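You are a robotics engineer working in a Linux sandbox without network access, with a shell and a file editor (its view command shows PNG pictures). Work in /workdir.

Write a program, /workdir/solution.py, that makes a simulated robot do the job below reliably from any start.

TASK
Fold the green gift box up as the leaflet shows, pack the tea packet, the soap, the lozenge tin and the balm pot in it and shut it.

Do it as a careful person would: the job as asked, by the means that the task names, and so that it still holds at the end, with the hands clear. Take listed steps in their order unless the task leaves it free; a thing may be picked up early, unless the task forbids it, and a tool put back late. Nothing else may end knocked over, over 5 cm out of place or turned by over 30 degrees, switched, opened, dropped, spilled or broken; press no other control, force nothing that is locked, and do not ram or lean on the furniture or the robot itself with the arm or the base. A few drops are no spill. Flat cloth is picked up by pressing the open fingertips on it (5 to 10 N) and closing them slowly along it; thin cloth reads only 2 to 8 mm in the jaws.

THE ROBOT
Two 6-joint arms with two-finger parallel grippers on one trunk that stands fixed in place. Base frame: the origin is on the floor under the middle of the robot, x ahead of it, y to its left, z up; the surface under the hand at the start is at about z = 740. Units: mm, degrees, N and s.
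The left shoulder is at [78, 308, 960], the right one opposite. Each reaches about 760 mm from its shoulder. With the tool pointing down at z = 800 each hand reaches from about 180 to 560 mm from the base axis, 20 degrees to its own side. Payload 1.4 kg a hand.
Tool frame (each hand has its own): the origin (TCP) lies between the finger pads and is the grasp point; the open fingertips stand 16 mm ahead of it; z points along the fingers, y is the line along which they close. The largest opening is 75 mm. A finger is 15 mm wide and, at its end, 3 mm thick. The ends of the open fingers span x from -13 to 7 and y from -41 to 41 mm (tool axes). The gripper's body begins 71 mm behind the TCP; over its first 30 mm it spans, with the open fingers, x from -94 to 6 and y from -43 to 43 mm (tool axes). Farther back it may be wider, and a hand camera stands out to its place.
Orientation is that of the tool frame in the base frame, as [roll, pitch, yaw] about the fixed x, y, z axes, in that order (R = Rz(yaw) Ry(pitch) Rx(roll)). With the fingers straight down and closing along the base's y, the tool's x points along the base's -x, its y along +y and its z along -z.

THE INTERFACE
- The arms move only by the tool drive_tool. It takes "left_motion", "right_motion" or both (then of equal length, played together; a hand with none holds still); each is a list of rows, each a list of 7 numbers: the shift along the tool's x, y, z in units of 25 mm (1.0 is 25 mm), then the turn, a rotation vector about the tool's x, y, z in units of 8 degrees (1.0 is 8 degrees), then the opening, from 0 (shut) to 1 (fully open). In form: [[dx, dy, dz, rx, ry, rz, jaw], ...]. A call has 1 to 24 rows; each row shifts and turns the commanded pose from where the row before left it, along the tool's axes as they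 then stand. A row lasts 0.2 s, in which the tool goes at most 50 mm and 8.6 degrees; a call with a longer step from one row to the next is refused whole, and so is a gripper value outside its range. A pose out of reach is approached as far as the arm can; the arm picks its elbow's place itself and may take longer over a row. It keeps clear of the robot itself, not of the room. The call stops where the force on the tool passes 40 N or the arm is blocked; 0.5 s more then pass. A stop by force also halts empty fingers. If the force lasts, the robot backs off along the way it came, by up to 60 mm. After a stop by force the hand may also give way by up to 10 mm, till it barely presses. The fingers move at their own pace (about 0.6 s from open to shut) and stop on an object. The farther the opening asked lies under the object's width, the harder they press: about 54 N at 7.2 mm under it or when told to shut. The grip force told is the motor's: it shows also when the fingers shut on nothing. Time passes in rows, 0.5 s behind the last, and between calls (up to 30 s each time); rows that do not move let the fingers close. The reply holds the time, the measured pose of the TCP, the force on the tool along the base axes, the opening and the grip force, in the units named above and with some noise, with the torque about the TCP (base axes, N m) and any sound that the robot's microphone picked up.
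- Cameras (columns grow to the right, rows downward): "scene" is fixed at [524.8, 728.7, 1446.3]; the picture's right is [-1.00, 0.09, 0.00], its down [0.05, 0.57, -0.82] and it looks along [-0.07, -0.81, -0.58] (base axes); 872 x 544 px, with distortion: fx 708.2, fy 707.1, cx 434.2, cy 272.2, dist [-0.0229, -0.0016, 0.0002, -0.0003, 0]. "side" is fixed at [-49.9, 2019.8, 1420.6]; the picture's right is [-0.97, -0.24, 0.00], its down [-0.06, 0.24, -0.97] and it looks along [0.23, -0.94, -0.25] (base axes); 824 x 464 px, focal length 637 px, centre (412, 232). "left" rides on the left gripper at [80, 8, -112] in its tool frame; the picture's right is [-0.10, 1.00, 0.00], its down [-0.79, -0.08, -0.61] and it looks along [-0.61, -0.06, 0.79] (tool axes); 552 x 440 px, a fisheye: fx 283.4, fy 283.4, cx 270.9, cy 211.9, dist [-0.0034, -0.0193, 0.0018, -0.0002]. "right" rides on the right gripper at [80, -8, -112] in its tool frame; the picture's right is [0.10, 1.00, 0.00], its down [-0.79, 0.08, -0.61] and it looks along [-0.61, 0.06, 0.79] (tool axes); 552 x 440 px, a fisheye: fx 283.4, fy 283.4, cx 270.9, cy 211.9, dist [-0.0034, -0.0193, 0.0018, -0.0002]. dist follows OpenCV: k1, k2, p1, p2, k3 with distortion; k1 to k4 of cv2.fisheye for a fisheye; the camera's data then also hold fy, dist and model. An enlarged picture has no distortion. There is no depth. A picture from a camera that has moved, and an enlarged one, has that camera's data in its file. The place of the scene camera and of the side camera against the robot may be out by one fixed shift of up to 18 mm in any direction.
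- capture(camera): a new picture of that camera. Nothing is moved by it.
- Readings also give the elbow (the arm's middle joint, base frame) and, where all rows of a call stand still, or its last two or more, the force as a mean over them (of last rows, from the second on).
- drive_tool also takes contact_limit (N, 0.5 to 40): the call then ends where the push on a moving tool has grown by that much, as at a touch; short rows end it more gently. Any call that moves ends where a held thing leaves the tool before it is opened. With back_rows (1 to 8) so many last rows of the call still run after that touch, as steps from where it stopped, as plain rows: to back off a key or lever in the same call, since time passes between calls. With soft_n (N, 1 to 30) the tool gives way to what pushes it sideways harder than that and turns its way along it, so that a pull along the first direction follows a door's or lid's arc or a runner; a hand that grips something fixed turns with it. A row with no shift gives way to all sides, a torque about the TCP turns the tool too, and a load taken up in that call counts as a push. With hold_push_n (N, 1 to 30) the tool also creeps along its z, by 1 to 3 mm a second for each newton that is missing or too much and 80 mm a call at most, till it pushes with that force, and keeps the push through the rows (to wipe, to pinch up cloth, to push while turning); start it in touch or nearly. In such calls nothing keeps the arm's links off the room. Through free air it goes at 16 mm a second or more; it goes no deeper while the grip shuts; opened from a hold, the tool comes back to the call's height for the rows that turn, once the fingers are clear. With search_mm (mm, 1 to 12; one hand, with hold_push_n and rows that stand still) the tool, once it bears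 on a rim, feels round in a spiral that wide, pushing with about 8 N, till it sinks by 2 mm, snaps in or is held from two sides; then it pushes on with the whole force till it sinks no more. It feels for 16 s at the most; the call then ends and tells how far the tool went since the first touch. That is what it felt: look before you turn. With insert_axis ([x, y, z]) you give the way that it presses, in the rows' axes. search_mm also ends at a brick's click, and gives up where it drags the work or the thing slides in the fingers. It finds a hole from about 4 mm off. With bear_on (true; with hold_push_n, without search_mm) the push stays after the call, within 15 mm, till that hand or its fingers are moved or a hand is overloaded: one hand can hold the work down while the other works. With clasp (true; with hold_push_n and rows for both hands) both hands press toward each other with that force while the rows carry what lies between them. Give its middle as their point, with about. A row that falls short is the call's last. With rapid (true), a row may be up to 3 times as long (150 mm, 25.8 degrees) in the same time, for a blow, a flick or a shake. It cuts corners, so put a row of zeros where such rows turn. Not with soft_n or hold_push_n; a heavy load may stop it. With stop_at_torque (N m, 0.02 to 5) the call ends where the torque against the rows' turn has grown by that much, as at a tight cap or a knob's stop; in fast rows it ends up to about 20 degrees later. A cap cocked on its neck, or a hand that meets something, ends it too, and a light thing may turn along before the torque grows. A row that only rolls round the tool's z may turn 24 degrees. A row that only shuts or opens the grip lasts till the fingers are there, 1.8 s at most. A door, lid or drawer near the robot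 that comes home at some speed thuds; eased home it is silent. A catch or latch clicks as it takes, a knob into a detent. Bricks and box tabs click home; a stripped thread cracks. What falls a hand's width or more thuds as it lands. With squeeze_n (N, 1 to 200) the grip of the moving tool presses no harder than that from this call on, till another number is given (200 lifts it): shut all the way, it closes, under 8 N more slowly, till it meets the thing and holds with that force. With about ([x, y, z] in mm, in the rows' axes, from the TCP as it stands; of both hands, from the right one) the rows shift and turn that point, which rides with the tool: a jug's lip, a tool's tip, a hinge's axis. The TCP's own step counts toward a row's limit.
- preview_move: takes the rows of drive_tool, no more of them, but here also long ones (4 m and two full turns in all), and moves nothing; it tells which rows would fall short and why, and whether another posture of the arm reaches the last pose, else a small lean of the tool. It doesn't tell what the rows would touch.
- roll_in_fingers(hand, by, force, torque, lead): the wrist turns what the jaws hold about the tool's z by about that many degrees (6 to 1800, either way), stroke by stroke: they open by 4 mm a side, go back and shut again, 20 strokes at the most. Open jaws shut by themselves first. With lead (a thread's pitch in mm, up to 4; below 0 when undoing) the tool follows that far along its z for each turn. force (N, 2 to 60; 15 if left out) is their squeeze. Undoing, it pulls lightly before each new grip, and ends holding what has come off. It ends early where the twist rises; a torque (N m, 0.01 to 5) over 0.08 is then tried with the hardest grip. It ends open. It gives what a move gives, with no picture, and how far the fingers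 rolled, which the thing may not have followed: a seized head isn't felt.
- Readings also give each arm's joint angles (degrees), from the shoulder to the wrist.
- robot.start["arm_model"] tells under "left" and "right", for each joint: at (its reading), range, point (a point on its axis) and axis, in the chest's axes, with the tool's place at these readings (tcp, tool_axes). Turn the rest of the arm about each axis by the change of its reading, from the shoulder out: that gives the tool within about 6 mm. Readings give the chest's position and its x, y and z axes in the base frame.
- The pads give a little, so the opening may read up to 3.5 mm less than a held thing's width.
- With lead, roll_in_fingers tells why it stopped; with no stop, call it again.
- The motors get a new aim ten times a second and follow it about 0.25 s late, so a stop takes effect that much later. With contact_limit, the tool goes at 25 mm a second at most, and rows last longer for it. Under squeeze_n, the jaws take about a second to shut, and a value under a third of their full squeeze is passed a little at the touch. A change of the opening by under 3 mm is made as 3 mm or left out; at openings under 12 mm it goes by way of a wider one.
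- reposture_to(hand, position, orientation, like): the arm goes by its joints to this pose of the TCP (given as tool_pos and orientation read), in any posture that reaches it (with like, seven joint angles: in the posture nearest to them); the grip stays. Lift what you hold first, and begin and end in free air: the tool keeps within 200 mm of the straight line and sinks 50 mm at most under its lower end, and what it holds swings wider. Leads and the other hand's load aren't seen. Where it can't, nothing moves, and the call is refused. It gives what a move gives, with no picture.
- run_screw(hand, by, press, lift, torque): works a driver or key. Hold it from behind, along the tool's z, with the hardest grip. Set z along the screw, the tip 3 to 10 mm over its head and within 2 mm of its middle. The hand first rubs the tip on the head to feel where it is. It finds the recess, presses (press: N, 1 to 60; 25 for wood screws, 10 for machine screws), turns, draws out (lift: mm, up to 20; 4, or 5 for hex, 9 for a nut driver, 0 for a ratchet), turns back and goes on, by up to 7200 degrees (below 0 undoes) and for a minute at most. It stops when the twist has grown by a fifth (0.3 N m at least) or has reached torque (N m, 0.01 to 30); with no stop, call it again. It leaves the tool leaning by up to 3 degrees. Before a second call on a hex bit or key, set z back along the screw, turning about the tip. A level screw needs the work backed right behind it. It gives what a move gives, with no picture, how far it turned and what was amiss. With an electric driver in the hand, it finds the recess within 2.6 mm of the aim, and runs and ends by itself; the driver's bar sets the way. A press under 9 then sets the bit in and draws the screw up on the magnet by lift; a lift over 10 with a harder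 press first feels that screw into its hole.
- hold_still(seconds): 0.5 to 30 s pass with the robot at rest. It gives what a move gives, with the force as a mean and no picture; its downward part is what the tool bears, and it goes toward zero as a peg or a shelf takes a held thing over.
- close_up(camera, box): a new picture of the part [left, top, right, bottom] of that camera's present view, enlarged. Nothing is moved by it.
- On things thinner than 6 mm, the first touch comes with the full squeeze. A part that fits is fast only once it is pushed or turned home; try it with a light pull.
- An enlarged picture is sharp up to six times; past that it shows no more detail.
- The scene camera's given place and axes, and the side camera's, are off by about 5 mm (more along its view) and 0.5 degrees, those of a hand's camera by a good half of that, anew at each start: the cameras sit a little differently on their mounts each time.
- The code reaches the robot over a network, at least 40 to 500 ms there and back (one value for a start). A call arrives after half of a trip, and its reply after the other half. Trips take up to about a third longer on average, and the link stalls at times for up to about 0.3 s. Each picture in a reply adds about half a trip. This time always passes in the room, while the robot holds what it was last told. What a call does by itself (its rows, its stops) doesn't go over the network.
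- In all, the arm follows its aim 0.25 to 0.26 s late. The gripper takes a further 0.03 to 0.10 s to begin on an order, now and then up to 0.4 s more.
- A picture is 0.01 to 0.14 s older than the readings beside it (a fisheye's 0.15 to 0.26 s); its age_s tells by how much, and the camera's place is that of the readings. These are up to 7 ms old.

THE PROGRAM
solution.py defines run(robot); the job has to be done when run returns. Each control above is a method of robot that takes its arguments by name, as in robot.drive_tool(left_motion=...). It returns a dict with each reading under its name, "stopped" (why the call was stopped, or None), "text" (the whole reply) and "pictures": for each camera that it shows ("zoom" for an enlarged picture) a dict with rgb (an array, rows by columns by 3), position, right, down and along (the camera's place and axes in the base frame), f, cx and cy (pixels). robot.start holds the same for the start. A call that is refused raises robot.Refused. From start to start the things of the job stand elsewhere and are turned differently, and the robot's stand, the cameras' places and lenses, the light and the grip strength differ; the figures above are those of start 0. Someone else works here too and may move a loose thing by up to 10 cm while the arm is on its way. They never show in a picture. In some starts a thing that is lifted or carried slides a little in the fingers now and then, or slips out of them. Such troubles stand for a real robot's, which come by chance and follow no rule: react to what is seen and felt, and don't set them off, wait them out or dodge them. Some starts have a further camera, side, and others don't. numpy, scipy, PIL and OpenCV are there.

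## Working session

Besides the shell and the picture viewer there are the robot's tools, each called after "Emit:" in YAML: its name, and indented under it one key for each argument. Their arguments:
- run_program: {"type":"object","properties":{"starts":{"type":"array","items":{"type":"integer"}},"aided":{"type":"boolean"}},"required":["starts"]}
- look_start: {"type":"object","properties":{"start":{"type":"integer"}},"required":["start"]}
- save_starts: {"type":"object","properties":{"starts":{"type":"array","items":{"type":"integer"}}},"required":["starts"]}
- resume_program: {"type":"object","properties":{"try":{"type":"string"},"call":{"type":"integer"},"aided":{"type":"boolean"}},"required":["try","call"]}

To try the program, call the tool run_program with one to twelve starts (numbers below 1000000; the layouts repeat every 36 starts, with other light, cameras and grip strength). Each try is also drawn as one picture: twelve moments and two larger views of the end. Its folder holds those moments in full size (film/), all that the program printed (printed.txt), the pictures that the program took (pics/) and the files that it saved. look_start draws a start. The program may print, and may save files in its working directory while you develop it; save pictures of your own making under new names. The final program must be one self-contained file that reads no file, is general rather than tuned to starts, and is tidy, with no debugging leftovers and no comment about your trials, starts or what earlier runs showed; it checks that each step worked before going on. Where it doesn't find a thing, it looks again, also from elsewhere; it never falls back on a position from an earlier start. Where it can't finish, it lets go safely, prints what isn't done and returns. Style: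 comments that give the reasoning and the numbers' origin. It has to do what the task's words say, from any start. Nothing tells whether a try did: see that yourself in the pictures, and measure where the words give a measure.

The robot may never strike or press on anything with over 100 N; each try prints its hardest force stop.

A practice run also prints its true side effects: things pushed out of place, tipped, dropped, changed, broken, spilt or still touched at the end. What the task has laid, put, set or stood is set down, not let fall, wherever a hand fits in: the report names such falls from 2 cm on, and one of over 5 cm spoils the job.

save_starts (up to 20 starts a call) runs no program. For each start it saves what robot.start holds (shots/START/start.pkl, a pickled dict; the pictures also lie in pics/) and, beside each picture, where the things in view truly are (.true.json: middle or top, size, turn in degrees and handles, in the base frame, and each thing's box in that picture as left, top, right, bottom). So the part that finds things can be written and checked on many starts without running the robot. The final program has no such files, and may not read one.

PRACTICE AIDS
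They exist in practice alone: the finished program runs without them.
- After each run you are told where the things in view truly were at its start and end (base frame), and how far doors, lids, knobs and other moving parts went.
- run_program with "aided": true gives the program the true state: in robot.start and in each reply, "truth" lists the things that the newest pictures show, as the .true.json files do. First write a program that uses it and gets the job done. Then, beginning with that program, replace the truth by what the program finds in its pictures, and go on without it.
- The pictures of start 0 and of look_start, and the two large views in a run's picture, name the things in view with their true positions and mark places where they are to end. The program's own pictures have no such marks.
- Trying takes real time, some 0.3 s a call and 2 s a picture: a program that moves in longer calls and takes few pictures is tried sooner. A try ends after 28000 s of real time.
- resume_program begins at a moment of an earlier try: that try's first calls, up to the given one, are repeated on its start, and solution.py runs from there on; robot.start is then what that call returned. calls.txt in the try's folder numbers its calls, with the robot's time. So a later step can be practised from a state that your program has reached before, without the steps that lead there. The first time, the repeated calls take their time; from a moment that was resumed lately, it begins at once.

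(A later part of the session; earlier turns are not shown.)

Emit:
run_program:
  starts: [0,3,6,13,19,26]
  aided: true

```text
start 0: the program ran to its end; ended at 736 s after 449 calls; force stops 2, the hardest at 40 N; side effects: none; picture: runs/051_start0/film.png
truly, at the start (base frame, mm): green gift box middle [407.0, -266.0, 741.0], turned -169.0 degrees; tea packet middle [459.0, 7.0, 758.0], turned -89.0 degrees; green gift box inside top [408.0, -267.0, 742.0], turned -169.0 degrees; soap middle [462.0, 103.0, 758.0], turned -89.0 degrees; lozenge tin middle [546.0, 100.0, 757.0], turned -89.0 degrees; balm pot middle [543.0, 4.0, 757.0], turned -91.0 degrees; green gift box front wall middle [389.0, -168.0, 741.0], turned to -0.0 degrees (shut 90.0, open 0.0); green gift box wall top middle [384.0, -141.0, 741.0], turned to -0.0 degrees (shut 90.0, open 0.0); green gift box right front ear middle [280.0, -186.0, 741.0], turned to -0.0 degrees (shut 90.0, open 0.0); green gift box inner wall middle [379.0, -115.0, 741.0], turned to -0.0 degrees (shut 90.0, open 0.0); green gift box right side middle [299.0, -286.0, 741.0], turned to -0.0 degrees (shut 90.0, open 0.0); green gift box left front ear middle [497.0, -145.0, 741.0], turned to -0.0 degrees (shut 90.0, open 0.0); green gift box left side middle [516.0, -246.0, 741.0], turned to 0.0 degrees (shut 90.0, open 0.0); green gift box back wall middle [426.0, -364.0, 741.0], turned to -0.0 degrees (shut 90.0, open 0.0); green gift box right back ear middle [317.0, -384.0, 741.0], turned to 0.0 degrees (shut 90.0, open 0.0); green gift box left back ear middle [534.0, -343.0, 741.0], turned to 0.0 degrees (shut 90.0, open 0.0)
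truly, at the end (base frame, mm): green gift box middle [392.0, -268.0, 741.0], turned -175.0 degrees; tea packet middle [459.0, 7.0, 758.0], turned -89.0 degrees; green gift box inside top [393.0, -269.0, 743.0], turned -175.0 degrees; soap middle [462.0, 103.0, 758.0], turned -89.0 degrees; lozenge tin middle [546.0, 100.0, 757.0], turned -89.0 degrees; balm pot middle [543.0, 4.0, 757.0], turned -91.0 degrees; green gift box right back ear middle [336.0, -344.0, 768.0], turned to 92.7 degrees (shut 90.0, open 0.0); green gift box right lid wing middle [309.0, -474.0, 741.0], turned to 0.1 degrees (shut 90.0, open 0.0); green gift box lid middle [409.0, -462.0, 741.0], turned to -0.0 degrees (shut 90.0, open 0.0); green gift box right side middle [303.0, -275.0, 765.0], turned to 82.8 degrees (shut 90.0, open 0.0); green gift box back wall middle [401.0, -367.0, 741.0], turned to -0.0 degrees (shut 90.0, open 0.0); green gift box left back ear middle [461.0, -337.0, 768.0], turned to 85.0 degrees (shut 90.0, open 0.0); green gift box lid flap middle [417.0, -553.0, 741.0], turned to 0.1 degrees (shut 90.0, open 0.0); green gift box right front ear middle [326.0, -199.0, 769.0], turned to 87.3 degrees (shut 90.0, open 0.0); green gift box left lid wing middle [510.0, -457.0, 741.0], turned to 0.0 degrees (shut 90.0, open 0.0); green gift box inner wall middle [385.0, -182.0, 797.0], turned to 67.1 degrees (shut 90.0, open 0.0)
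truly, parts that move: green gift box front wall turns from 90 (shut) to 0 (open) degrees: -0 at the start, -0.1 to 93.2 on the way, 51 at the end; green gift box wall top turns from 90 (shut) to 0 (open) degrees: -0 at the start, -0 to 94.1 on the way, 31.7 at the end; green gift box right front ear turns from 90 (shut) to 0 (open) degrees: -0 at the start, -13.4 to 160.4 on the way, 87.3 at the end; green gift box inner wall turns from 90 (shut) to 0 (open) degrees: -0 at the start, -0.3 to 123.6 on the way, 67.1 at the end; green gift box right side turns from 90 (shut) to 0 (open) degrees: -0 at the start, -0 to 142.3 on the way, 82.8 at the end; green gift box left front ear turns from 90 (shut) to 0 (open) degrees: -0 at the start, -15.4 to 153.3 on the way, 86.8 at the end; green gift box left side turns from 90 (shut) to 0 (open) degrees: 0 at the start, 0 to 145.6 on the way, 84 at the end; green gift box back wall turns from 90 (shut) to 0 (open) degrees: -0 at the start, -0.5 to 10.1 on the way, -0 at the end
Trying again: stopped in row 10 (right hand): the force on the tool passed its limit at 40 N (the readings are from after the stop); the commanded pose is now the measured one
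Trying again: stopped in row 4 (right hand): the force on the tool passed its limit at 40 N (the readings are from after the stop); the commanded pose is now the measured one

start 3: the program ran to its end; ended at 1136 s after 571 calls; force stops 1, the hardest at 40 N; side effects: none; picture: runs/051_start3/film.png
truly, at the start (base frame, mm): green gift box middle [521.0, -254.0, 741.0], turned 159.0 degrees; tea packet middle [426.0, 81.0, 758.0], turned -106.0 degrees; green gift box inside top [520.0, -256.0, 742.0], turned 159.0 degrees; soap middle [456.0, 172.0, 758.0], turned -106.0 degrees; lozenge tin middle [536.0, 146.0, 757.0], turned -106.0 degrees; balm pot middle [506.0, 55.0, 757.0], turned -108.0 degrees; green gift box right side middle [417.0, -214.0, 741.0], turned to 0.0 degrees (shut 90.0, open 0.0); green gift box right front ear middle [455.0, -119.0, 741.0], turned to -0.0 degrees (shut 90.0, open 0.0); green gift box right back ear middle [382.0, -307.0, 741.0], turned to 0.0 degrees (shut 90.0, open 0.0); green gift box front wall middle [557.0, -161.0, 741.0], turned to -0.0 degrees (shut 90.0, open 0.0); green gift box wall top middle [567.0, -136.0, 741.0], turned to -0.0 degrees (shut 90.0, open 0.0); green gift box right lid wing middle [355.0, -403.0, 741.0], turned to 0.0 degrees (shut 90.0, open 0.0); green gift box inner wall middle [576.0, -111.0, 741.0], turned to -0.0 degrees (shut 90.0, open 0.0); green gift box back wall middle [484.0, -348.0, 741.0], turned to -0.0 degrees (shut 90.0, open 0.0); goods board middle [481.0, 113.0, 744.0], turned -108.0 degrees; green gift box lid middle [450.0, -437.0, 741.0], turned to 0.0 degrees (shut 90.0, open 0.0)
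truly, at the end (base frame, mm): green gift box middle [446.0, -273.0, 741.0], turned 179.0 degrees; tea packet middle [426.0, 81.0, 758.0], turned -106.0 degrees; green gift box inside top [446.0, -274.0, 743.0], turned 179.0 degrees; soap middle [456.0, 172.0, 758.0], turned -106.0 degrees; lozenge tin middle [536.0, 146.0, 757.0], turned -106.0 degrees; balm pot middle [506.0, 55.0, 757.0], turned -108.0 degrees; green gift box right lid wing middle [341.0, -470.0, 741.0], turned to 0.0 degrees (shut 90.0, open 0.0); green gift box right back ear middle [381.0, -343.0, 769.0], turned to 93.5 degrees (shut 90.0, open 0.0); green gift box lid middle [442.0, -468.0, 741.0], turned to 0.0 degrees (shut 90.0, open 0.0); green gift box right side middle [356.0, -271.0, 765.0], turned to 81.9 degrees (shut 90.0, open 0.0); green gift box back wall middle [444.0, -373.0, 741.0], turned to -0.0 degrees (shut 90.0, open 0.0); green gift box lid flap middle [440.0, -559.0, 741.0], turned to 0.4 degrees (shut 90.0, open 0.0); green gift box left back ear middle [507.0, -348.0, 768.0], turned to 87.7 degrees (shut 90.0, open 0.0); green gift box right front ear middle [386.0, -196.0, 769.0], turned to 84.2 degrees (shut 90.0, open 0.0); green gift box left lid wing middle [543.0, -473.0, 741.0], turned to 0.0 degrees (shut 90.0, open 0.0); green gift box inner wall middle [447.0, -181.0, 791.0], turned to 60.1 degrees (shut 90.0, open 0.0)
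truly, parts that move: green gift box right side turns from 90 (shut) to 0 (open) degrees: 0 at the start, 0 to 140.8 on the way, 81.9 at the end; green gift box right front ear turns from 90 (shut) to 0 (open) degrees: -0 at the start, -10.3 to 161.5 on the way, 84.2 at the end; green gift box right back ear turns from 90 (shut) to 0 (open) degrees: 0 at the start, -10.2 to 159.6 on the way, 93.5 at the end; green gift box front wall turns from 90 (shut) to 0 (open) degrees: -0 at the start, -0.5 to 102.5 on the way, 40.9 at the end; green gift box wall top turns from 90 (shut) to 0 (open) degrees: -0 at the start, -0.2 to 91.6 on the way, 47.4 at the end; green gift box right lid wing turns from 90 (shut) to 0 (open) degrees: 0 at the start, 0 to 0 on the way, 0 at the end; green gift box inner wall turns from 90 (shut) to 0 (open) degrees: -0 at the start, -0.8 to 107.9 on the way, 60.1 at the end; green gift box back wall turns from 90 (shut) to 0 (open) degrees: -0 at the start, -1.5 to 3 on the way, -0 at the end
Trying again: stopped in row 6 (right hand): the force on the tool passed its limit at 40 N (the readings are from after the stop); the commanded pose is now the measured one
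Trying again: the box had to be searched for
Trying again: the box is not as it was seen before

start 6: the program ran to its end; ended at 545 s after 262 calls; force stops 1, the hardest at 40 N; side effects: none; picture: runs/051_start6/film.png
truly, at the start (base frame, mm): green gift box middle [497.0, -212.0, 741.0], turned 171.0 degrees; tea packet middle [379.0, 76.0, 758.0], turned -97.0 degrees; green gift box inside top [497.0, -214.0, 742.0], turned 171.0 degrees; soap middle [395.0, 170.0, 758.0], turned -97.0 degrees; lozenge tin middle [478.0, 156.0, 757.0], turned -97.0 degrees; balm pot middle [462.0, 62.0, 757.0], turned -99.0 degrees; green gift box right side middle [388.0, -195.0, 741.0], turned to 0.0 degrees (shut 90.0, open 0.0); green gift box right back ear middle [372.0, -293.0, 741.0], turned to 0.0 degrees (shut 90.0, open 0.0); goods board middle [429.0, 116.0, 744.0], turned -99.0 degrees; green gift box right front ear middle [404.0, -94.0, 741.0], turned to -0.0 degrees (shut 90.0, open 0.0); green gift box back wall middle [481.0, -311.0, 741.0], turned to -0.0 degrees (shut 90.0, open 0.0); green gift box right lid wing middle [365.0, -392.0, 741.0], turned to 0.0 degrees (shut 90.0, open 0.0); green gift box front wall middle [513.0, -113.0, 741.0], turned to -0.0 degrees (shut 90.0, open 0.0); green gift box wall top middle [517.0, -87.0, 741.0], turned to -0.0 degrees (shut 90.0, open 0.0); green gift box inner wall middle [521.0, -60.0, 741.0], turned to -0.0 degrees (shut 90.0, open 0.0); green gift box lid middle [466.0, -405.0, 741.0], turned to 0.0 degrees (shut 90.0, open 0.0)
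truly, at the end (base frame, mm): green gift box middle [491.0, -262.0, 741.0], turned 117.0 degrees; tea packet middle [379.0, 76.0, 758.0], turned -97.0 degrees; green gift box inside top [489.0, -262.0, 743.0], turned 117.0 degrees; soap middle [395.0, 170.0, 758.0], turned -97.0 degrees; lozenge tin middle [478.0, 156.0, 757.0], turned -97.0 degrees; balm pot middle [462.0, 62.0, 757.0], turned -99.0 degrees; green gift box left back ear middle [454.0, -350.0, 767.0], turned to 89.6 degrees (shut 90.0, open 0.0); green gift box left side middle [531.0, -340.0, 766.0], turned to 85.5 degrees (shut 90.0, open 0.0); green gift box back wall middle [402.0, -308.0, 741.0], turned to 0.0 degrees (shut 90.0, open 0.0); green gift box right back ear middle [400.0, -238.0, 768.0], turned to 96.3 degrees (shut 90.0, open 0.0); green gift box left front ear middle [586.0, -279.0, 768.0], turned to 82.1 degrees (shut 90.0, open 0.0); green gift box right side middle [450.0, -182.0, 765.0], turned to 82.9 degrees (shut 90.0, open 0.0); green gift box lid middle [317.0, -351.0, 741.0], turned to -0.0 degrees (shut 90.0, open 0.0); green gift box left lid wing middle [360.0, -443.0, 741.0], turned to 0.0 degrees (shut 90.0, open 0.0); green gift box right front ear middle [529.0, -174.0, 769.0], turned to 87.8 degrees (shut 90.0, open 0.0); green gift box front wall middle [580.0, -216.0, 741.0], turned to 0.0 degrees (shut 90.0, open 0.0)
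truly, parts that move: green gift box right side turns from 90 (shut) to 0 (open) degrees: 0 at the start, 0 to 142.7 on the way, 82.9 at the end; green gift box right back ear turns from 90 (shut) to 0 (open) degrees: 0 at the start, -14.2 to 161.5 on the way, 96.3 at the end; green gift box right front ear turns from 90 (shut) to 0 (open) degrees: -0 at the start, -14.2 to 159.3 on the way, 87.8 at the end; green gift box back wall turns from 90 (shut) to 0 (open) degrees: -0 at the start, -0.2 to 0.1 on the way, 0 at the end; green gift box right lid wing turns from 90 (shut) to 0 (open) degrees: 0 at the start, 0 to 0.1 on the way, 0.1 at the end; green gift box front wall turns from 90 (shut) to 0 (open) degrees: -0 at the start, -0 to 0.2 on the way, 0 at the end; green gift box wall top turns from 90 (shut) to 0 (open) degrees: -0 at the start, -0 to -0 on the way, -0 at the end; green gift box inner wall turns from 90 (shut) to 0 (open) degrees: -0 at the start, -0 to -0 on the way, -0 at the end
Trying again: stopped in row 5 (right hand): the force on the tool passed its limit at 40 N (the readings are from after the stop); the commanded pose is now the measured one

start 13: the program ran to its end; ended at 606 s after 323 calls; force stops 0; side effects: none; picture: runs/051_start13/film.png
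truly, at the start (base frame, mm): green gift box middle [381.0, -260.0, 741.0], turned -171.0 degrees; tea packet middle [403.0, -10.0, 758.0], turned -91.0 degrees; green gift box inside top [381.0, -261.0, 742.0], turned -171.0 degrees; soap middle [409.0, 86.0, 758.0], turned -91.0 degrees; lozenge tin middle [493.0, 81.0, 757.0], turned -91.0 degrees; balm pot middle [487.0, -15.0, 757.0], turned -93.0 degrees; green gift box back wall middle [397.0, -358.0, 741.0], turned to -0.0 degrees (shut 90.0, open 0.0); green gift box front wall middle [365.0, -161.0, 741.0], turned to -0.0 degrees (shut 90.0, open 0.0); green gift box right side middle [272.0, -277.0, 741.0], turned to -0.0 degrees (shut 90.0, open 0.0); green gift box left side middle [490.0, -242.0, 741.0], turned to 0.0 degrees (shut 90.0, open 0.0); green gift box wall top middle [361.0, -134.0, 741.0], turned to -0.0 degrees (shut 90.0, open 0.0); green gift box right back ear middle [288.0, -375.0, 741.0], turned to 0.0 degrees (shut 90.0, open 0.0); green gift box left back ear middle [506.0, -340.0, 741.0], turned to 0.0 degrees (shut 90.0, open 0.0); green gift box right front ear middle [256.0, -177.0, 741.0], turned to -0.0 degrees (shut 90.0, open 0.0); green gift box left front ear middle [474.0, -141.0, 741.0], turned to -0.0 degrees (shut 90.0, open 0.0); green gift box inner wall middle [356.0, -108.0, 741.0], turned to -0.0 degrees (shut 90.0, open 0.0)
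truly, at the end (base frame, mm): green gift box middle [387.0, -312.0, 741.0], turned -160.0 degrees; tea packet middle [403.0, -10.0, 758.0], turned -91.0 degrees; green gift box inside top [387.0, -314.0, 743.0], turned -160.0 degrees; soap middle [409.0, 86.0, 758.0], turned -91.0 degrees; lozenge tin middle [493.0, 81.0, 757.0], turned -91.0 degrees; balm pot middle [487.0, -15.0, 757.0], turned -93.0 degrees; green gift box right front ear middle [298.0, -258.0, 771.0], turned to 73.1 degrees (shut 90.0, open 0.0); green gift box inner wall middle [335.0, -168.0, 744.0], turned to 1.9 degrees (shut 90.0, open 0.0); green gift box wall top middle [344.0, -193.0, 742.0], turned to 2.4 degrees (shut 90.0, open 0.0); green gift box front wall middle [353.0, -218.0, 741.0], turned to 0.6 degrees (shut 90.0, open 0.0); green gift box left front ear middle [418.0, -223.0, 768.0], turned to 89.0 degrees (shut 90.0, open 0.0); green gift box right side middle [300.0, -344.0, 765.0], turned to 76.7 degrees (shut 90.0, open 0.0); green gift box left side middle [470.0, -282.0, 765.0], turned to 83.8 degrees (shut 90.0, open 0.0); green gift box right back ear middle [349.0, -401.0, 771.0], turned to 94.9 degrees (shut 90.0, open 0.0); green gift box left back ear middle [470.0, -360.0, 768.0], turned to 88.2 degrees (shut 90.0, open 0.0); green gift box back wall middle [421.0, -406.0, 741.0], turned to -0.0 degrees (shut 90.0, open 0.0)
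truly, parts that move: green gift box back wall turns from 90 (shut) to 0 (open) degrees: -0 at the start, -0.1 to 0.5 on the way, -0 at the end; green gift box front wall turns from 90 (shut) to 0 (open) degrees: -0 at the start, -0 to 0.9 on the way, 0.6 at the end; green gift box right side turns from 90 (shut) to 0 (open) degrees: -0 at the start, -0 to 144.1 on the way, 76.7 at the end; green gift box left side turns from 90 (shut) to 0 (open) degrees: 0 at the start, 0 to 142.6 on the way, 83.8 at the end; green gift box wall top turns from 90 (shut) to 0 (open) degrees: -0 at the start, -0 to 2.9 on the way, 2.4 at the end; green gift box right back ear turns from 90 (shut) to 0 (open) degrees: 0 at the start, -11.7 to 160.6 on the way, 94.9 at the end; green gift box left back ear turns from 90 (shut) to 0 (open) degrees: 0 at the start, -9.6 to 149.5 on the way, 88.2 at the end; green gift box right front ear turns from 90 (shut) to 0 (open) degrees: -0 at the start, -11.7 to 161.4 on the way, 73.1 at the end

start 19: the program ran to its end; ended at 376 s after 248 calls; force stops 0; side effects: none; picture: runs/051_start19/film.png
truly, at the start (base frame, mm): green gift box middle [394.0, -259.0, 741.0], turned 142.0 degrees; tea packet middle [450.0, -5.0, 758.0], turned -98.0 degrees; green gift box inside top [393.0, -261.0, 742.0], turned 142.0 degrees; soap middle [467.0, 90.0, 758.0], turned -98.0 degrees; lozenge tin middle [550.0, 75.0, 757.0], turned -98.0 degrees; balm pot middle [533.0, -19.0, 757.0], turned -100.0 degrees; green gift box right side middle [307.0, -191.0, 741.0], turned to -0.0 degrees (shut 90.0, open 0.0); green gift box right back ear middle [246.0, -269.0, 741.0], turned to 0.0 degrees (shut 90.0, open 0.0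); green gift box back wall middle [332.0, -338.0, 741.0], turned to -0.0 degrees (shut 90.0, open 0.0); green gift box right front ear middle [371.0, -111.0, 741.0], turned to -0.0 degrees (shut 90.0, open 0.0); green gift box front wall middle [456.0, -181.0, 741.0], turned to -0.0 degrees (shut 90.0, open 0.0); green gift box wall top middle [473.0, -160.0, 741.0], turned to -0.0 degrees (shut 90.0, open 0.0); green gift box right lid wing middle [191.0, -352.0, 741.0], turned to 0.0 degrees (shut 90.0, open 0.0); green gift box lid middle [272.0, -413.0, 741.0], turned to -0.0 degrees (shut 90.0, open 0.0); green gift box left side middle [481.0, -328.0, 741.0], turned to -0.0 degrees (shut 90.0, open 0.0); green gift box inner wall middle [490.0, -139.0, 741.0], turned to -0.0 degrees (shut 90.0, open 0.0)
truly, at the end (base frame, mm): green gift box middle [346.0, -339.0, 741.0], turned 144.0 degrees; tea packet middle [450.0, -5.0, 758.0], turned -98.0 degrees; green gift box inside top [345.0, -341.0, 743.0], turned 144.0 degrees; soap middle [467.0, 90.0, 758.0], turned -98.0 degrees; lozenge tin middle [550.0, 75.0, 757.0], turned -98.0 degrees; balm pot middle [533.0, -19.0, 757.0], turned -100.0 degrees; green gift box left side middle [419.0, -392.0, 765.0], turned to 80.4 degrees (shut 90.0, open 0.0); green gift box right side middle [273.0, -287.0, 765.0], turned to 81.9 degrees (shut 90.0, open 0.0); green gift box left back ear middle [362.0, -473.0, 765.0], turned to -0.4 degrees (shut 90.0, open 0.0); green gift box right back ear middle [215.0, -368.0, 765.0], turned to 0.5 degrees (shut 90.0, open 0.0); green gift box left front ear middle [439.0, -315.0, 770.0], turned to 86.4 degrees (shut 90.0, open 0.0); green gift box back wall middle [288.0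, -421.0, 741.0], turned to -0.0 degrees (shut 90.0, open 0.0); green gift box right front ear middle [340.0, -244.0, 769.0], turned to 87.8 degrees (shut 90.0, open 0.0); green gift box front wall middle [404.0, -258.0, 741.0], turned to 0.1 degrees (shut 90.0, open 0.0); green gift box wall top middle [420.0, -236.0, 741.0], turned to -0.0 degrees (shut 90.0, open 0.0); green gift box lid middle [232.0, -498.0, 741.0], turned to 0.0 degrees (shut 90.0, open 0.0)
truly, parts that move: green gift box right side turns from 90 (shut) to 0 (open) degrees: -0 at the start, -0 to 141.2 on the way, 81.9 at the end; green gift box right back ear turns from 90 (shut) to 0 (open) degrees: 0 at the start, -11 to 0.5 on the way, 0.5 at the end; green gift box back wall turns from 90 (shut) to 0 (open) degrees: -0 at the start, -0.2 to 0.1 on the way, -0 at the end; green gift box right front ear turns from 90 (shut) to 0 (open) degrees: -0 at the start, -11 to 156.5 on the way, 87.8 at the end; green gift box front wall turns from 90 (shut) to 0 (open) degrees: -0 at the start, -0 to 0.4 on the way, 0.1 at the end; green gift box wall top turns from 90 (shut) to 0 (open) degrees: -0 at the start, -0 to -0 on the way, -0 at the end; green gift box right lid wing turns from 90 (shut) to 0 (open) degrees: 0 at the start, 0 to 0 on the way, 0 at the end; green gift box lid turns from 90 (shut) to 0 (open) degrees: -0 at the start, -0.1 to -0 on the way, 0 at the end
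Trying again: a hand fell short of its way
Trying again: a hand fell short of its way
Trying again: a hand fell short of its way
Trying again: a hand fell short of its way
Trying again: a hand fell short of its way

start 26: the program ran to its end; ended at 810 s after 501 calls; force stops 1, the hardest at 40 N; side effects: none; picture: runs/051_start26/film.png
truly, at the start (base frame, mm): green gift box middle [526.0, -240.0, 741.0], turned -157.0 degrees; tea packet middle [447.0, 52.0, 758.0], turned -84.0 degrees; green gift box inside top [526.0, -242.0, 742.0], turned -157.0 degrees; soap middle [441.0, 148.0, 758.0], turned -84.0 degrees; lozenge tin middle [525.0, 154.0, 757.0], turned -84.0 degrees; balm pot middle [531.0, 58.0, 757.0], turned -86.0 degrees; green gift box right front ear middle [384.0, -189.0, 741.0], turned to -0.0 degrees (shut 90.0, open 0.0); green gift box right side middle [424.0, -283.0, 741.0], turned to 0.0 degrees (shut 90.0, open 0.0); green gift box wall top middle [477.0, -123.0, 741.0], turned to -0.0 degrees (shut 90.0, open 0.0); green gift box front wall middle [487.0, -148.0, 741.0], turned to -0.0 degrees (shut 90.0, open 0.0); green gift box inner wall middle [466.0, -98.0, 741.0], turned to -0.0 degrees (shut 90.0, open 0.0); green gift box right back ear middle [462.0, -374.0, 741.0], turned to 0.0 degrees (shut 90.0, open 0.0); green gift box left front ear middle [588.0, -103.0, 741.0], turned to -0.0 degrees (shut 90.0, open 0.0); green gift box back wall middle [564.0, -332.0, 741.0], turned to -0.0 degrees (shut 90.0, open 0.0); green gift box left side middle [628.0, -197.0, 741.0], turned to 0.0 degrees (shut 90.0, open 0.0); goods board middle [486.0, 103.0, 744.0], turned -86.0 degrees
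truly, at the end (base frame, mm): green gift box middle [464.0, -190.0, 741.0], turned -145.0 degrees; tea packet middle [447.0, 52.0, 758.0], turned -84.0 degrees; green gift box inside top [465.0, -191.0, 743.0], turned -145.0 degrees; soap middle [441.0, 148.0, 758.0], turned -84.0 degrees; lozenge tin middle [525.0, 154.0, 757.0], turned -84.0 degrees; balm pot middle [531.0, 58.0, 757.0], turned -86.0 degrees; green gift box inner wall middle [412.0, -115.0, 796.0], turned to 55.3 degrees (shut 90.0, open 0.0); green gift box wall top middle [401.0, -99.0, 778.0], turned to 42.0 degrees (shut 90.0, open 0.0); green gift box front wall middle [411.0, -114.0, 758.0], turned to 43.9 degrees (shut 90.0, open 0.0); green gift box left front ear middle [471.0, -94.0, 768.0], turned to 85.0 degrees (shut 90.0, open 0.0); green gift box right front ear middle [370.0, -163.0, 770.0], turned to 82.7 degrees (shut 90.0, open 0.0); green gift box left side middle [537.0, -139.0, 766.0], turned to 83.9 degrees (shut 90.0, open 0.0); green gift box right side middle [390.0, -242.0, 765.0], turned to 79.4 degrees (shut 90.0, open 0.0); green gift box left back ear middle [557.0, -214.0, 768.0], turned to 89.5 degrees (shut 90.0, open 0.0); green gift box right back ear middle [454.0, -287.0, 770.0], turned to 88.2 degrees (shut 90.0, open 0.0); green gift box back wall middle [522.0, -272.0, 741.0], turned to -0.0 degrees (shut 90.0, open 0.0)
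truly, parts that move: green gift box right front ear turns from 90 (shut) to 0 (open) degrees: -0 at the start, -5.1 to 161.9 on the way, 82.7 at the end; green gift box right side turns from 90 (shut) to 0 (open) degrees: 0 at the start, 0 to 138.3 on the way, 79.4 at the end; green gift box wall top turns from 90 (shut) to 0 (open) degrees: -0 at the start, -0 to 97.2 on the way, 42 at the end; green gift box front wall turns from 90 (shut) to 0 (open) degrees: -0 at the start, -0.1 to 97.8 on the way, 43.9 at the end; green gift box inner wall turns from 90 (shut) to 0 (open) degrees: -0 at the start, -0.2 to 108.5 on the way, 55.3 at the end; green gift box right back ear turns from 90 (shut) to 0 (open) degrees: 0 at the start, -5 to 151.1 on the way, 88.2 at the end; green gift box left front ear turns from 90 (shut) to 0 (open) degrees: -0 at the start, -13.5 to 155.9 on the way, 85 at the end; green gift box back wall turns from 90 (shut) to 0 (open) degrees: -0 at the start, -1.6 to 3.1 on the way, -0 at the end
Trying again: stopped in row 4 (right hand): the force on the tool passed its limit at 40 N (the readings are from after the stop); the commanded pose is now the measured one
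Trying again: a hand fell short of its way
Trying again: the box is not as it was seen before
```

```bash
cd /workdir/src && ./lg
```

```text
== 051_start0; 10 look r 143/156 406 -265 190 ERR rw:-8; 20 room -6 290 -593 629 3; >429,-286,175; 20 rs p7; >438,-286,175; 37 rs p30; >436,-286,173; 54 rs p67 f82; 80 ls p5 p20 p34 p64 f84; 129 fold_ear rfe rfe:89; 140 fold_ear lfe lfe:85; 150 fold_ear rbe rbe:96; 162 fold_ear lbe lbe:85; 173 fold_ear lbe lbe:89; 195 look rs 335/394 436 -266 163 ERR rs:5; 184 inn p= p= p2 p=; 234 NOTE stopped in row 10 (right hand): the force on the tool passed its limit at 40 N (the readings are from after the stop); the commanded pose is now the m; 226 pinch inn !! stopped in row 10 (right hand): the force on the tool passed its limit at 40 N (the readings are from after th; >461,-319,167; 241 inn p6; >462,-343,168; 258 inn p15; >443,-354,173; 274 inn p40; 294 look r 149/157 436 -354 178 ERR top:-11 inn:12; 292 crease_top top:47 lfe:87; >445,-365,173; 321 look r 207/229 445 -365 178 ERR inn:11; 330 look rs 344/430 446 -379 178 ERR top:-10 rfe:-6; 313 fro p19; >445,-367,168; 330 fro p34; 359 look rs 234/406 445 -372 177 ERR fro:-9 inn:11; 347 fro p50; 361 NOTE stopped in row 4 (right hand): the force on the tool passed its limit at 40 N (the readings are from after the stop); the commanded pose is now the me; 359 move_box 372,-240,177 !! stopped in row 4 (right hand): the force on the tool passed its limit at 40 N (the readings are from after the; 359 roll_front !! stopped in row 4 (right hand): the force on the tool passed its limit at 40 N (the readings are from after the; 368 look rs 463/537 444 -373 177 ERR fro:-7; >371,-240,177; 397 look ls 385/533 378 -248 184 ERR top:38 inn:41 rfe:-13 lfe:-16; 368 roll_front rs:83 rfe:88; 402 look l FAILED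 113/207 378 -248 184 ERR top:38 inn:41 rfe:-13 ls:-5 lfe:-17; 424 look ls 359/517 383 -238 185 ERR top:42 inn:32 lfe:-14 lbe:5; 398 roll_front inn:64 lbe:83; 429 look l 123/198 383 -238 185 ERR top:46 inn:33 rfe:-13 ls:-6 lfe:-8 lbe:6; 425 roll_front inn:67 lbe:85; TROUBLE it did not come right in 4 tries; end 449 736.0 real 1259
Trying again: stopped in row 4 (right hand): the force on the tool passed its limit at 40 N (the readings are from after the stop); the commanded pose is now the measured one

== 051_start3; 5 look rs 455/513 537 -252 159 ERR rw:-6; 20 room 4 311 -657 689 -29; >481,-301,159; 20 rs p6 p25 p67 f81; >474,-280,155; 66 ls p5 p16; 105 look rs 449/493 449 -277 161 ERR lfe:-5 lw:-5; 94 ls p30; 117 look rs 436/472 443 -276 161 ERR lw:-5; 105 ls p65 f83; 128 fold_ear rfe rfe:91; >437,-277,176; 141 fold_ear lfe lfe:85; 159 fold_ear rbe rbe:96; 171 fold_ear lbe lbe:87; >464,-259,159; 183 fold_ear lbe lbe:88; >453,-247,161; 215 look rs 409/479 467 -270 140 ERR ls:6; 198 inn p=; >455,-258,160; 215 inn p=; >462,-274,160; 232 inn p=; 255 look rs FAILED 88/472 462 -294 164 PLACE [ 439.4 -292.4 138.2]; >457,-289,163; 249 inn p=; >461,-302,162; 268 inn p=; 286 NOTE stopped in row 6 (right hand): the force on the tool passed its limit at 40 N (the readings are from after the stop); the commanded pose is now the me; 285 move_box 474,-334,158 !! stopped in row 6 (right hand): the force on the tool passed its limit at 40 N (the readings are from after the; 285 pinch inn !! stopped in row 6 (right hand): the force on the tool passed its limit at 40 N (the readings are from after the; >451,-322,163; 293 inn p=; >455,-326,161; 310 inn p7; >474,-351,157; 327 inn p15; >469,-357,162; 344 inn p39; >472,-351,159; 361 inn p43; >472,-353,159; 379 crease_top top:47 inn:41 rfe:87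 lfe:86; >479,-359,156; 423 look rs 455/498 479 -363 152 ERR top:-10 inn:12; 406 fro p19 p30 p56; >428,-203,182; 456 look l 131/176 450 -241 171 ERR fro:-7 ls:5 lbe:15; 475 look ls FAILED 190/510 450 -241 171 ERR fro:41 top:37 inn:55 rs:7 ls:6 lbe:17; 477 look ls FAILED 195/532 450 -241 171 ERR fro:41 top:37 inn:55 rs:7 ls:6 lbe:17; 483 look rs 479/581 458 -233 172 ERR top:-28 inn:51 lfe:-10; 446 roll_front !! the box had to be searched for; 490 look rs 491/579 458 -234 172 ERR fro:-21 top:-25 inn:47 lfe:-16; 496 look rs 454/499 443 -208 176 ERR fro:-18 inn:15 lfe:-16; >433,-197,187; 500 look l 145/221 442 -217 176 ERR fro:-16 ls:11 lfe:-16; 521 look ls 373/528 449 -207 177 ERR top:38 inn:36 rs:6; 490 roll_front rfe:88; 528 look rs 421/638 449 -195 177 ERR fro:5 top:44 inn:42; >436,-195,186; 522 roll_front !! the box is not as it was seen before; >436,-194,186; 549 look l 134/164 447 -196 177 ERR fro:-5 ls:6; 568 look ls FAILED 223/438 447 -196 177 ERR fro:49 top:37 inn:36 rs:7 rfe:6 ls:6 lfe:6 PLACE [ 445.7 -272.6 179. ]; 570 look ls 374/476 457 -262 180 ERR top:-26 inn:31 rs:7 rfe:6; 539 roll_front inn:60 rfe:84; TROUBLE it did not come right in 4 tries; end 571 1135.7 real 1859
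Trying again: the box is not as it was seen before

== 051_start6; 20 room 4 282 -626 642 -21; 20 rs p6 p21; >476,-218,175; 54 NOTE stopped in row 5 (right hand): the force on the tool passed its limit at 40 N (the readings are from after the stop); the commanded pose is now the me; 41 pinch rs !! stopped in row 5 (right hand): the force on the tool passed its limit at 40 N (the readings are from after the; 61 rs p37 p67 f83; 97 look r 149/154 485 -223 171 ERR lw:-7; 95 ls p8; >463,-223,171; 123 look rs 412/464 446 -225 173 ERR lfe:-5; 106 ls p21 p36 p70 f85; 154 fold_ear rfe rfe:88; >424,-253,183; 167 fold_ear lfe lfe:82; 185 fold_ear rbe rbe:97; 208 look rs 347/440 449 -244 160 ERR lbe:-12; 197 fold_ear lbe lbe:85; 208 fold_ear lbe lbe:89; 219 fold_ear lbe; >471,-239,150; 229 fold_ear lbe; >472,-261,150; 246 fold_ear lbe; TROUBLE it did not come right in 5 tries; end 262 544.0 real 935
Trying again: stopped in row 5 (right hand): the force on the tool passed its limit at 40 N (the readings are from after the stop); the commanded pose is now the measured one

== 051_start13; 10 look r 130/142 382 -260 189 ERR rw:-8; 20 room -7 261 -586 608 -11; 20 rs p6 p30 p69 f82; 60 ls p14 p30 p69 f83; 105 fold_ear rfe rfe:89; 117 fold_ear lfe lfe:88; 127 fold_ear rbe rbe:96; 139 fold_ear lbe lbe:90; 151 inn p= p= p= p= p=; >395,-284,180; 205 inn p=; >398,-289,179; 222 inn p=; >392,-293,180; 238 inn p=; >391,-296,179; 255 inn p2; >385,-304,180; 272 inn p=; >375,-306,182; 289 inn p=; >372,-309,183; 306 inn p=; TROUBLE it did not come right in 12 tries; end 323 604.4 real 933

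== 051_start19; 20 room -27 313 -433 625 143; 20 rs p2 p20; >390,-275,150; 40 rs p35; >387,-275,149; 56 rs p71; >372,-283,150; 74 rs f82; >359,-300,148; 91 ls p=; >355,-295,143; 108 ls p5 p20 p31 p62 f80; >348,-287,157; 170 fold_ear rfe rfe:88; 194 look rs FAILED 53/474 318 -334 165 PLACE [ 342. -326.4 139.9]; >305,-329,165; 188 fold_ear lfe lfe:86; 209 NOTE right hand out of reach, approached as far as the arm can: row 11 (row 11: the arm would meet the robot's body; short by 5.0 mm and 2.0 degrees); 208 fold_ear rbe !! a hand fell short of its way; 217 NOTE right hand out of reach, approached as far as the arm can: row 14 (row 14: the arm would meet the robot's body; short by 5.0 mm and 3.0 degrees); 216 fold_ear rbe !! a hand fell short of its way; 225 NOTE right hand out of reach, approached as far as the arm can: row 14 (row 14: the arm would meet the robot's body; short by 5.0 mm and 4.0 degrees); 224 fold_ear rbe !! a hand fell short of its way; 233 NOTE right hand out of reach, approached as far as the arm can: row 15 (row 15: the arm would meet the robot's body; short by 5.0 mm and 3.0 degrees); 232 fold_ear rbe !! a hand fell short of its way; 241 NOTE right hand out of reach, approached as far as the arm can: row 14 (row 14: the arm would meet the robot's body; short by 4.0 mm and 3.0 degrees); 240 fold_ear rbe !! a hand fell short of its way; TROUBLE it did not come right in 5 tries; end 248 376.0 real 590
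Trying again: a hand fell short of its way

== 051_start26; 5 look rs 313/509 511 -250 203 ERR rw:-5; 7 look r 153/159 500 -232 202 ERR rw:-6 PLACE [ 525.6 -240.2 202.9]; 16 look l 299/304 506 -243 202 PLACE [ 525.6 -240.2 202.9]; 19 look tea packet 380 [0.61, 0.29, 0.13] [-19. -2.] -1 ERR; 20 room 4 296 -651 693 -34; 20 rs p19; 31 look r 147/149 503 -243 202 ERR rbe:-5 rw:-5 PLACE [ 525.6 -240. 202.8]; 29 rs p30; 45 NOTE stopped in row 4 (right hand): the force on the tool passed its limit at 40 N (the readings are from after the stop); the commanded pose is now the me; 38 pinch rs !! stopped in row 4 (right hand): the force on the tool passed its limit at 40 N (the readings are from after the; 52 look rs 581/626 552 -239 195 PLACE [ 573. -235.2 195.1]; >492,-250,199; 60 look r 147/150 498 -249 199 PLACE [ 518.8 -246.4 199.2]; 52 rs f80; >473,-270,207; 69 ls p= p= p6 p17 p29 p68 f84; 152 fold_ear rfe rfe:90; 165 fold_ear lfe lfe:87; 177 fold_ear rbe rbe:90; 195 look rs FAILED 31/489 443 -263 198 PLACE [ 436.8 -271.4 221.8]; >428,-270,197; 189 fold_ear lbe lbe:82; 209 fold_ear lbe lbe:90; 219 inn p= p=; 251 look rs 265/337 448 -208 194 ERR lfe:-19; 240 inn p=; 262 look rs 232/351 465 -209 198 ERR rbe:19 lfe:-21; 251 inn p2 p4; 282 look rs 270/326 494 -225 206 ERR rbe:20; 273 inn p12 p30 p42; 301 crease_top top:47 rbe:89 lfe:88 lbe:88; >507,-230,197; 338 look rs 337/434 512 -238 207 ERR rfe:-12; 321 fro p20; >499,-238,197; 338 fro p32; >489,-248,202; 373 look rs 242/339 483 -244 208 ERR fro:-5 ls:7 lbe:-6; 355 fro p52; 379 look rs 280/401 446 -188 205 ERR top:12 inn:-11 ls:7 lbe:-5; >446,-184,187; 383 look l 118/148 449 -186 205 ERR top:14 inn:-13 lbe:-9; 396 NOTE left hand out of reach, approached as far as the arm can: row 1 (row 1: the arm would meet the other arm; short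 by 12.0 mm and 4.0 degrees); 373 roll_front !! a hand fell short of its way; 397 NOTE left hand out of reach, approached as far as the arm can: row 3 (row 3: the arm would meet the other arm; short by 18.0 mm and 0.0 degrees); 409 look rs 294/350 449 -159 205 ERR rfe:-11 lfe:18; >451,-163,196; 413 look l 100/138 449 -154 205 ERR rfe:-11 lfe:18 lbe:-8 PLACE [ 468.2 -155. 205.6]; 433 look ls 369/534 448 -140 204 ERR top:37 inn:41 rfe:-10 lfe:-7; 403 roll_front lbe:86; >447,-152,194; 444 look l 126/207 445 -140 205 ERR top:38 inn:41 rfe:-10 lfe:-8 PLACE [ 464. -138.4 205. ]; 463 look ls FAILED 162/421 445 -140 205 ERR fro:49 top:34 inn:33 rs:9 rfe:6 ls:5 lfe:5 PLACE [ 497.5 -199.8 209.2]; 465 look ls 230/395 484 -201 208 ERR fro:49 top:34 inn:33 rs:9 rfe:6 ls:6 lfe:5; 434 roll_front inn:63 rfe:84 lbe:90; 468 look r 113/165 483 -201 208 ERR fro:52 top:35 inn:33 rfe:6 lfe:6; 475 look rs FAILED 154/329 483 -201 208 ERR fro:49 top:35 inn:34 rfe:6 lfe:6; 466 press_tabs fro:44 lfe:85; 483 look rs 397/483 448 -191 214 ERR fro:26 top:24 inn:125 lfe:-8; >471,-210,205; 485 look r 138/153 448 -191 214 ERR fro:-10 top:12 inn:136; 477 press_tabs !! the box is not as it was seen before; 492 look rs 437/536 448 -191 214 ERR fro:-6 inn:145; 501 look rs 285/379 449 -192 214 ERR top:-20 inn:163; 492 press_tabs fro:44; TROUBLE it did not come right in 3 tries; end 501 810.0 real 1367
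Trying again: the box is not as it was seen before
```

```bash
cd /workdir/src && A=1 ./lg 051.13 139 240 | cut -d'#' -f1; A=1 ./lg 051.3 171 235 | cut -d'#' -f1;  for s in 0 6 19 26; do A=1 ./lg 051.$s | grep -B3 move_box | grep -E "move_box|pinch|ear|flat" | cut -d'#' -f1 | awk '/move_box/{print p, "=>", $3,$5,$6,$7} {p=$2" "$3" "$5" "$6" "$7}' | head -8; done; cat ../runs/051_start13/calls.txt | sed -n 152,164p | cut -c1-150
```

```text
== 051_start13
139  look rs  430/465 353 -276 195  
141  look r  86/101 353 -276 195  
151  look rs  467/486 357 -253 183  
139 fold_ear lbe | 353 -254 183 lbe:90
153  look r  135/135 357 -253 183  
162  look rs  330/362 366 -257 183  
151 pinch inn | 363 -258 183 rs:79 rfe:86
164  look r  156/164 366 -257 183  
173  look rs  314/336 377 -260 185  
162 pinch inn | 375 -261 185 rfe:83
175  look r  153/157 377 -260 185  
184  look rs  297/325 387 -263 184  
173 pinch inn | 385 -264 184 rs:77 rfe:80
186  look r  153/157 387 -263 184  
194  look rs  319/346 397 -266 184  
184 pinch inn | 395 -268 184
196  look r  156/159 397 -266 184  
205  look rs  306/331 407 -272 185  
194 pinch inn | 406 -274 185 rfe:78
211  look rs  501/558 395 -283 186  
205 move_box 395,-284,180 | 394 -284 186
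213  look r  156/159 395 -283 186  
222  look rs  325/354 410 -289 189  
205 pinch inn | 410 -290 189 rfe:76
228  look rs  483/552 394 -290 189  
222 move_box 398,-289,179 | 394 -292 189
230  look r  155/159 394 -290 189  
238  look rs  318/353 405 -293 191  
222 pinch inn | 405 -295 191 top:2 rfe:74
238 move_box 392,-293,180 | 395 -294 191
238 pinch inn | 404 -297 190
TROUBLE it did not come right in 12 tries
end 323 604.4 real 933

== 051_start3
171  look rs  403/464 429 -280 172  
173  look r  83/109 429 -280 172  
183  look rs  415/457 452 -259 155  
171 fold_ear lbe | 440 -259 155 lbe:87
189  look rs  468/514 477 -259 155  
183 move_box 464,-259,159 | 465 -259 154
191  look r  170/178 477 -259 155  
198  look rs  411/444 501 -248 141  
183 fold_ear lbe | 489 -248 141 lbe:88
204  look rs  417/472 465 -251 143  
198 move_box 453,-247,161 | 453 -251 142
206  look r  125/156 465 -251 143  
215  look rs  409/479 467 -270 140  ERR ls:6 
198 pinch inn | 456 -271 140 rs:78 ls:78 lfe:89
221  look rs  399/457 453 -255 143  
215 move_box 455,-258,160 | 442 -256 142
223  look r  128/137 453 -255 143  
232  look rs  429/466 439 -275 141  
215 pinch inn | 427 -277 140 ls:75
232 move_box 462,-274,160 | 441 -275 141
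232 pinch inn | 434 -293 138
TROUBLE it did not come right in 4 tries
end 571 1135.7 real 1859
Trying again: the box is not as it was seen before
 => 429,-286,175 429 -289 186
pinch rs 428 -289 186 => 438,-286,175 450 -290 183
pinch rs 450 -290 183 => 436,-286,173 429 -289 183
pinch inn stopped in row => 461,-319,167 462 -324 173
pinch inn 478 -349 179 => 462,-343,168 458 -348 178
pinch inn 458 -359 178 => 443,-354,173 439 -358 178
move_box 443,-354,173 439 -358 178 => 445,-365,173 449 -371 179
pinch fro 449 -385 179 => 445,-367,168 446 -364 178
pinch rs 503 -213 171 => 476,-218,175 474 -216 172
pinch ls 490 -220 171 => 463,-223,171 462 -220 172
fold_ear rfe 425 -226 169 => 424,-253,183 425 -252 169
fold_ear lbe 496 -223 135 => 471,-239,150 470 -235 139
fold_ear lbe 498 -234 125 => 472,-261,150 470 -259 128
pinch rs 399 -262 141 => 390,-275,150 399 -278 141
pinch rs 408 -287 140 => 387,-275,149 402 -280 141
pinch rs 405 -284 141 => 372,-283,150 382 -288 141
flatten rs 393 -302 138 => 359,-300,148 373 -306 139
pinch ls 377 -310 139 => 355,-295,143 368 -301 139
flatten ls 359 -289 142 => 348,-287,157 359 -290 142
fold_ear rfe 363 -283 140 => 305,-329,165 342 -326 140
pinch rs stopped in row => 492,-250,199 519 -246 199
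flatten rs 531 -243 198 => 473,-270,207 501 -263 201
fold_ear rbe 429 -283 223 => 428,-270,197 437 -271 222
move_box 428,-270,197 437 -271 222 => 507,-230,197 523 -231 207
pinch fro 527 -238 208 => 499,-238,197 513 -241 208
pinch fro 517 -248 208 => 489,-248,202 496 -247 209
pinch fro 496 -246 209 => 446,-184,187 459 -190 206
move_box 446,-184,187 459 -190 206 => 451,-163,196 465 -157 205
152 326.1 s drive_tool
153 326.4 s capture
154 328.2 s drive_tool
155 329.2 s drive_tool
156 330.3 s drive_tool
157 332.6 s drive_tool
158 334.1 s drive_tool
159 337.3 s drive_tool
160 341.0 s drive_tool
161 341.3 s capture
162 341.8 s close_up
163 344.0 s drive_tool
164 344.4 s capture
```

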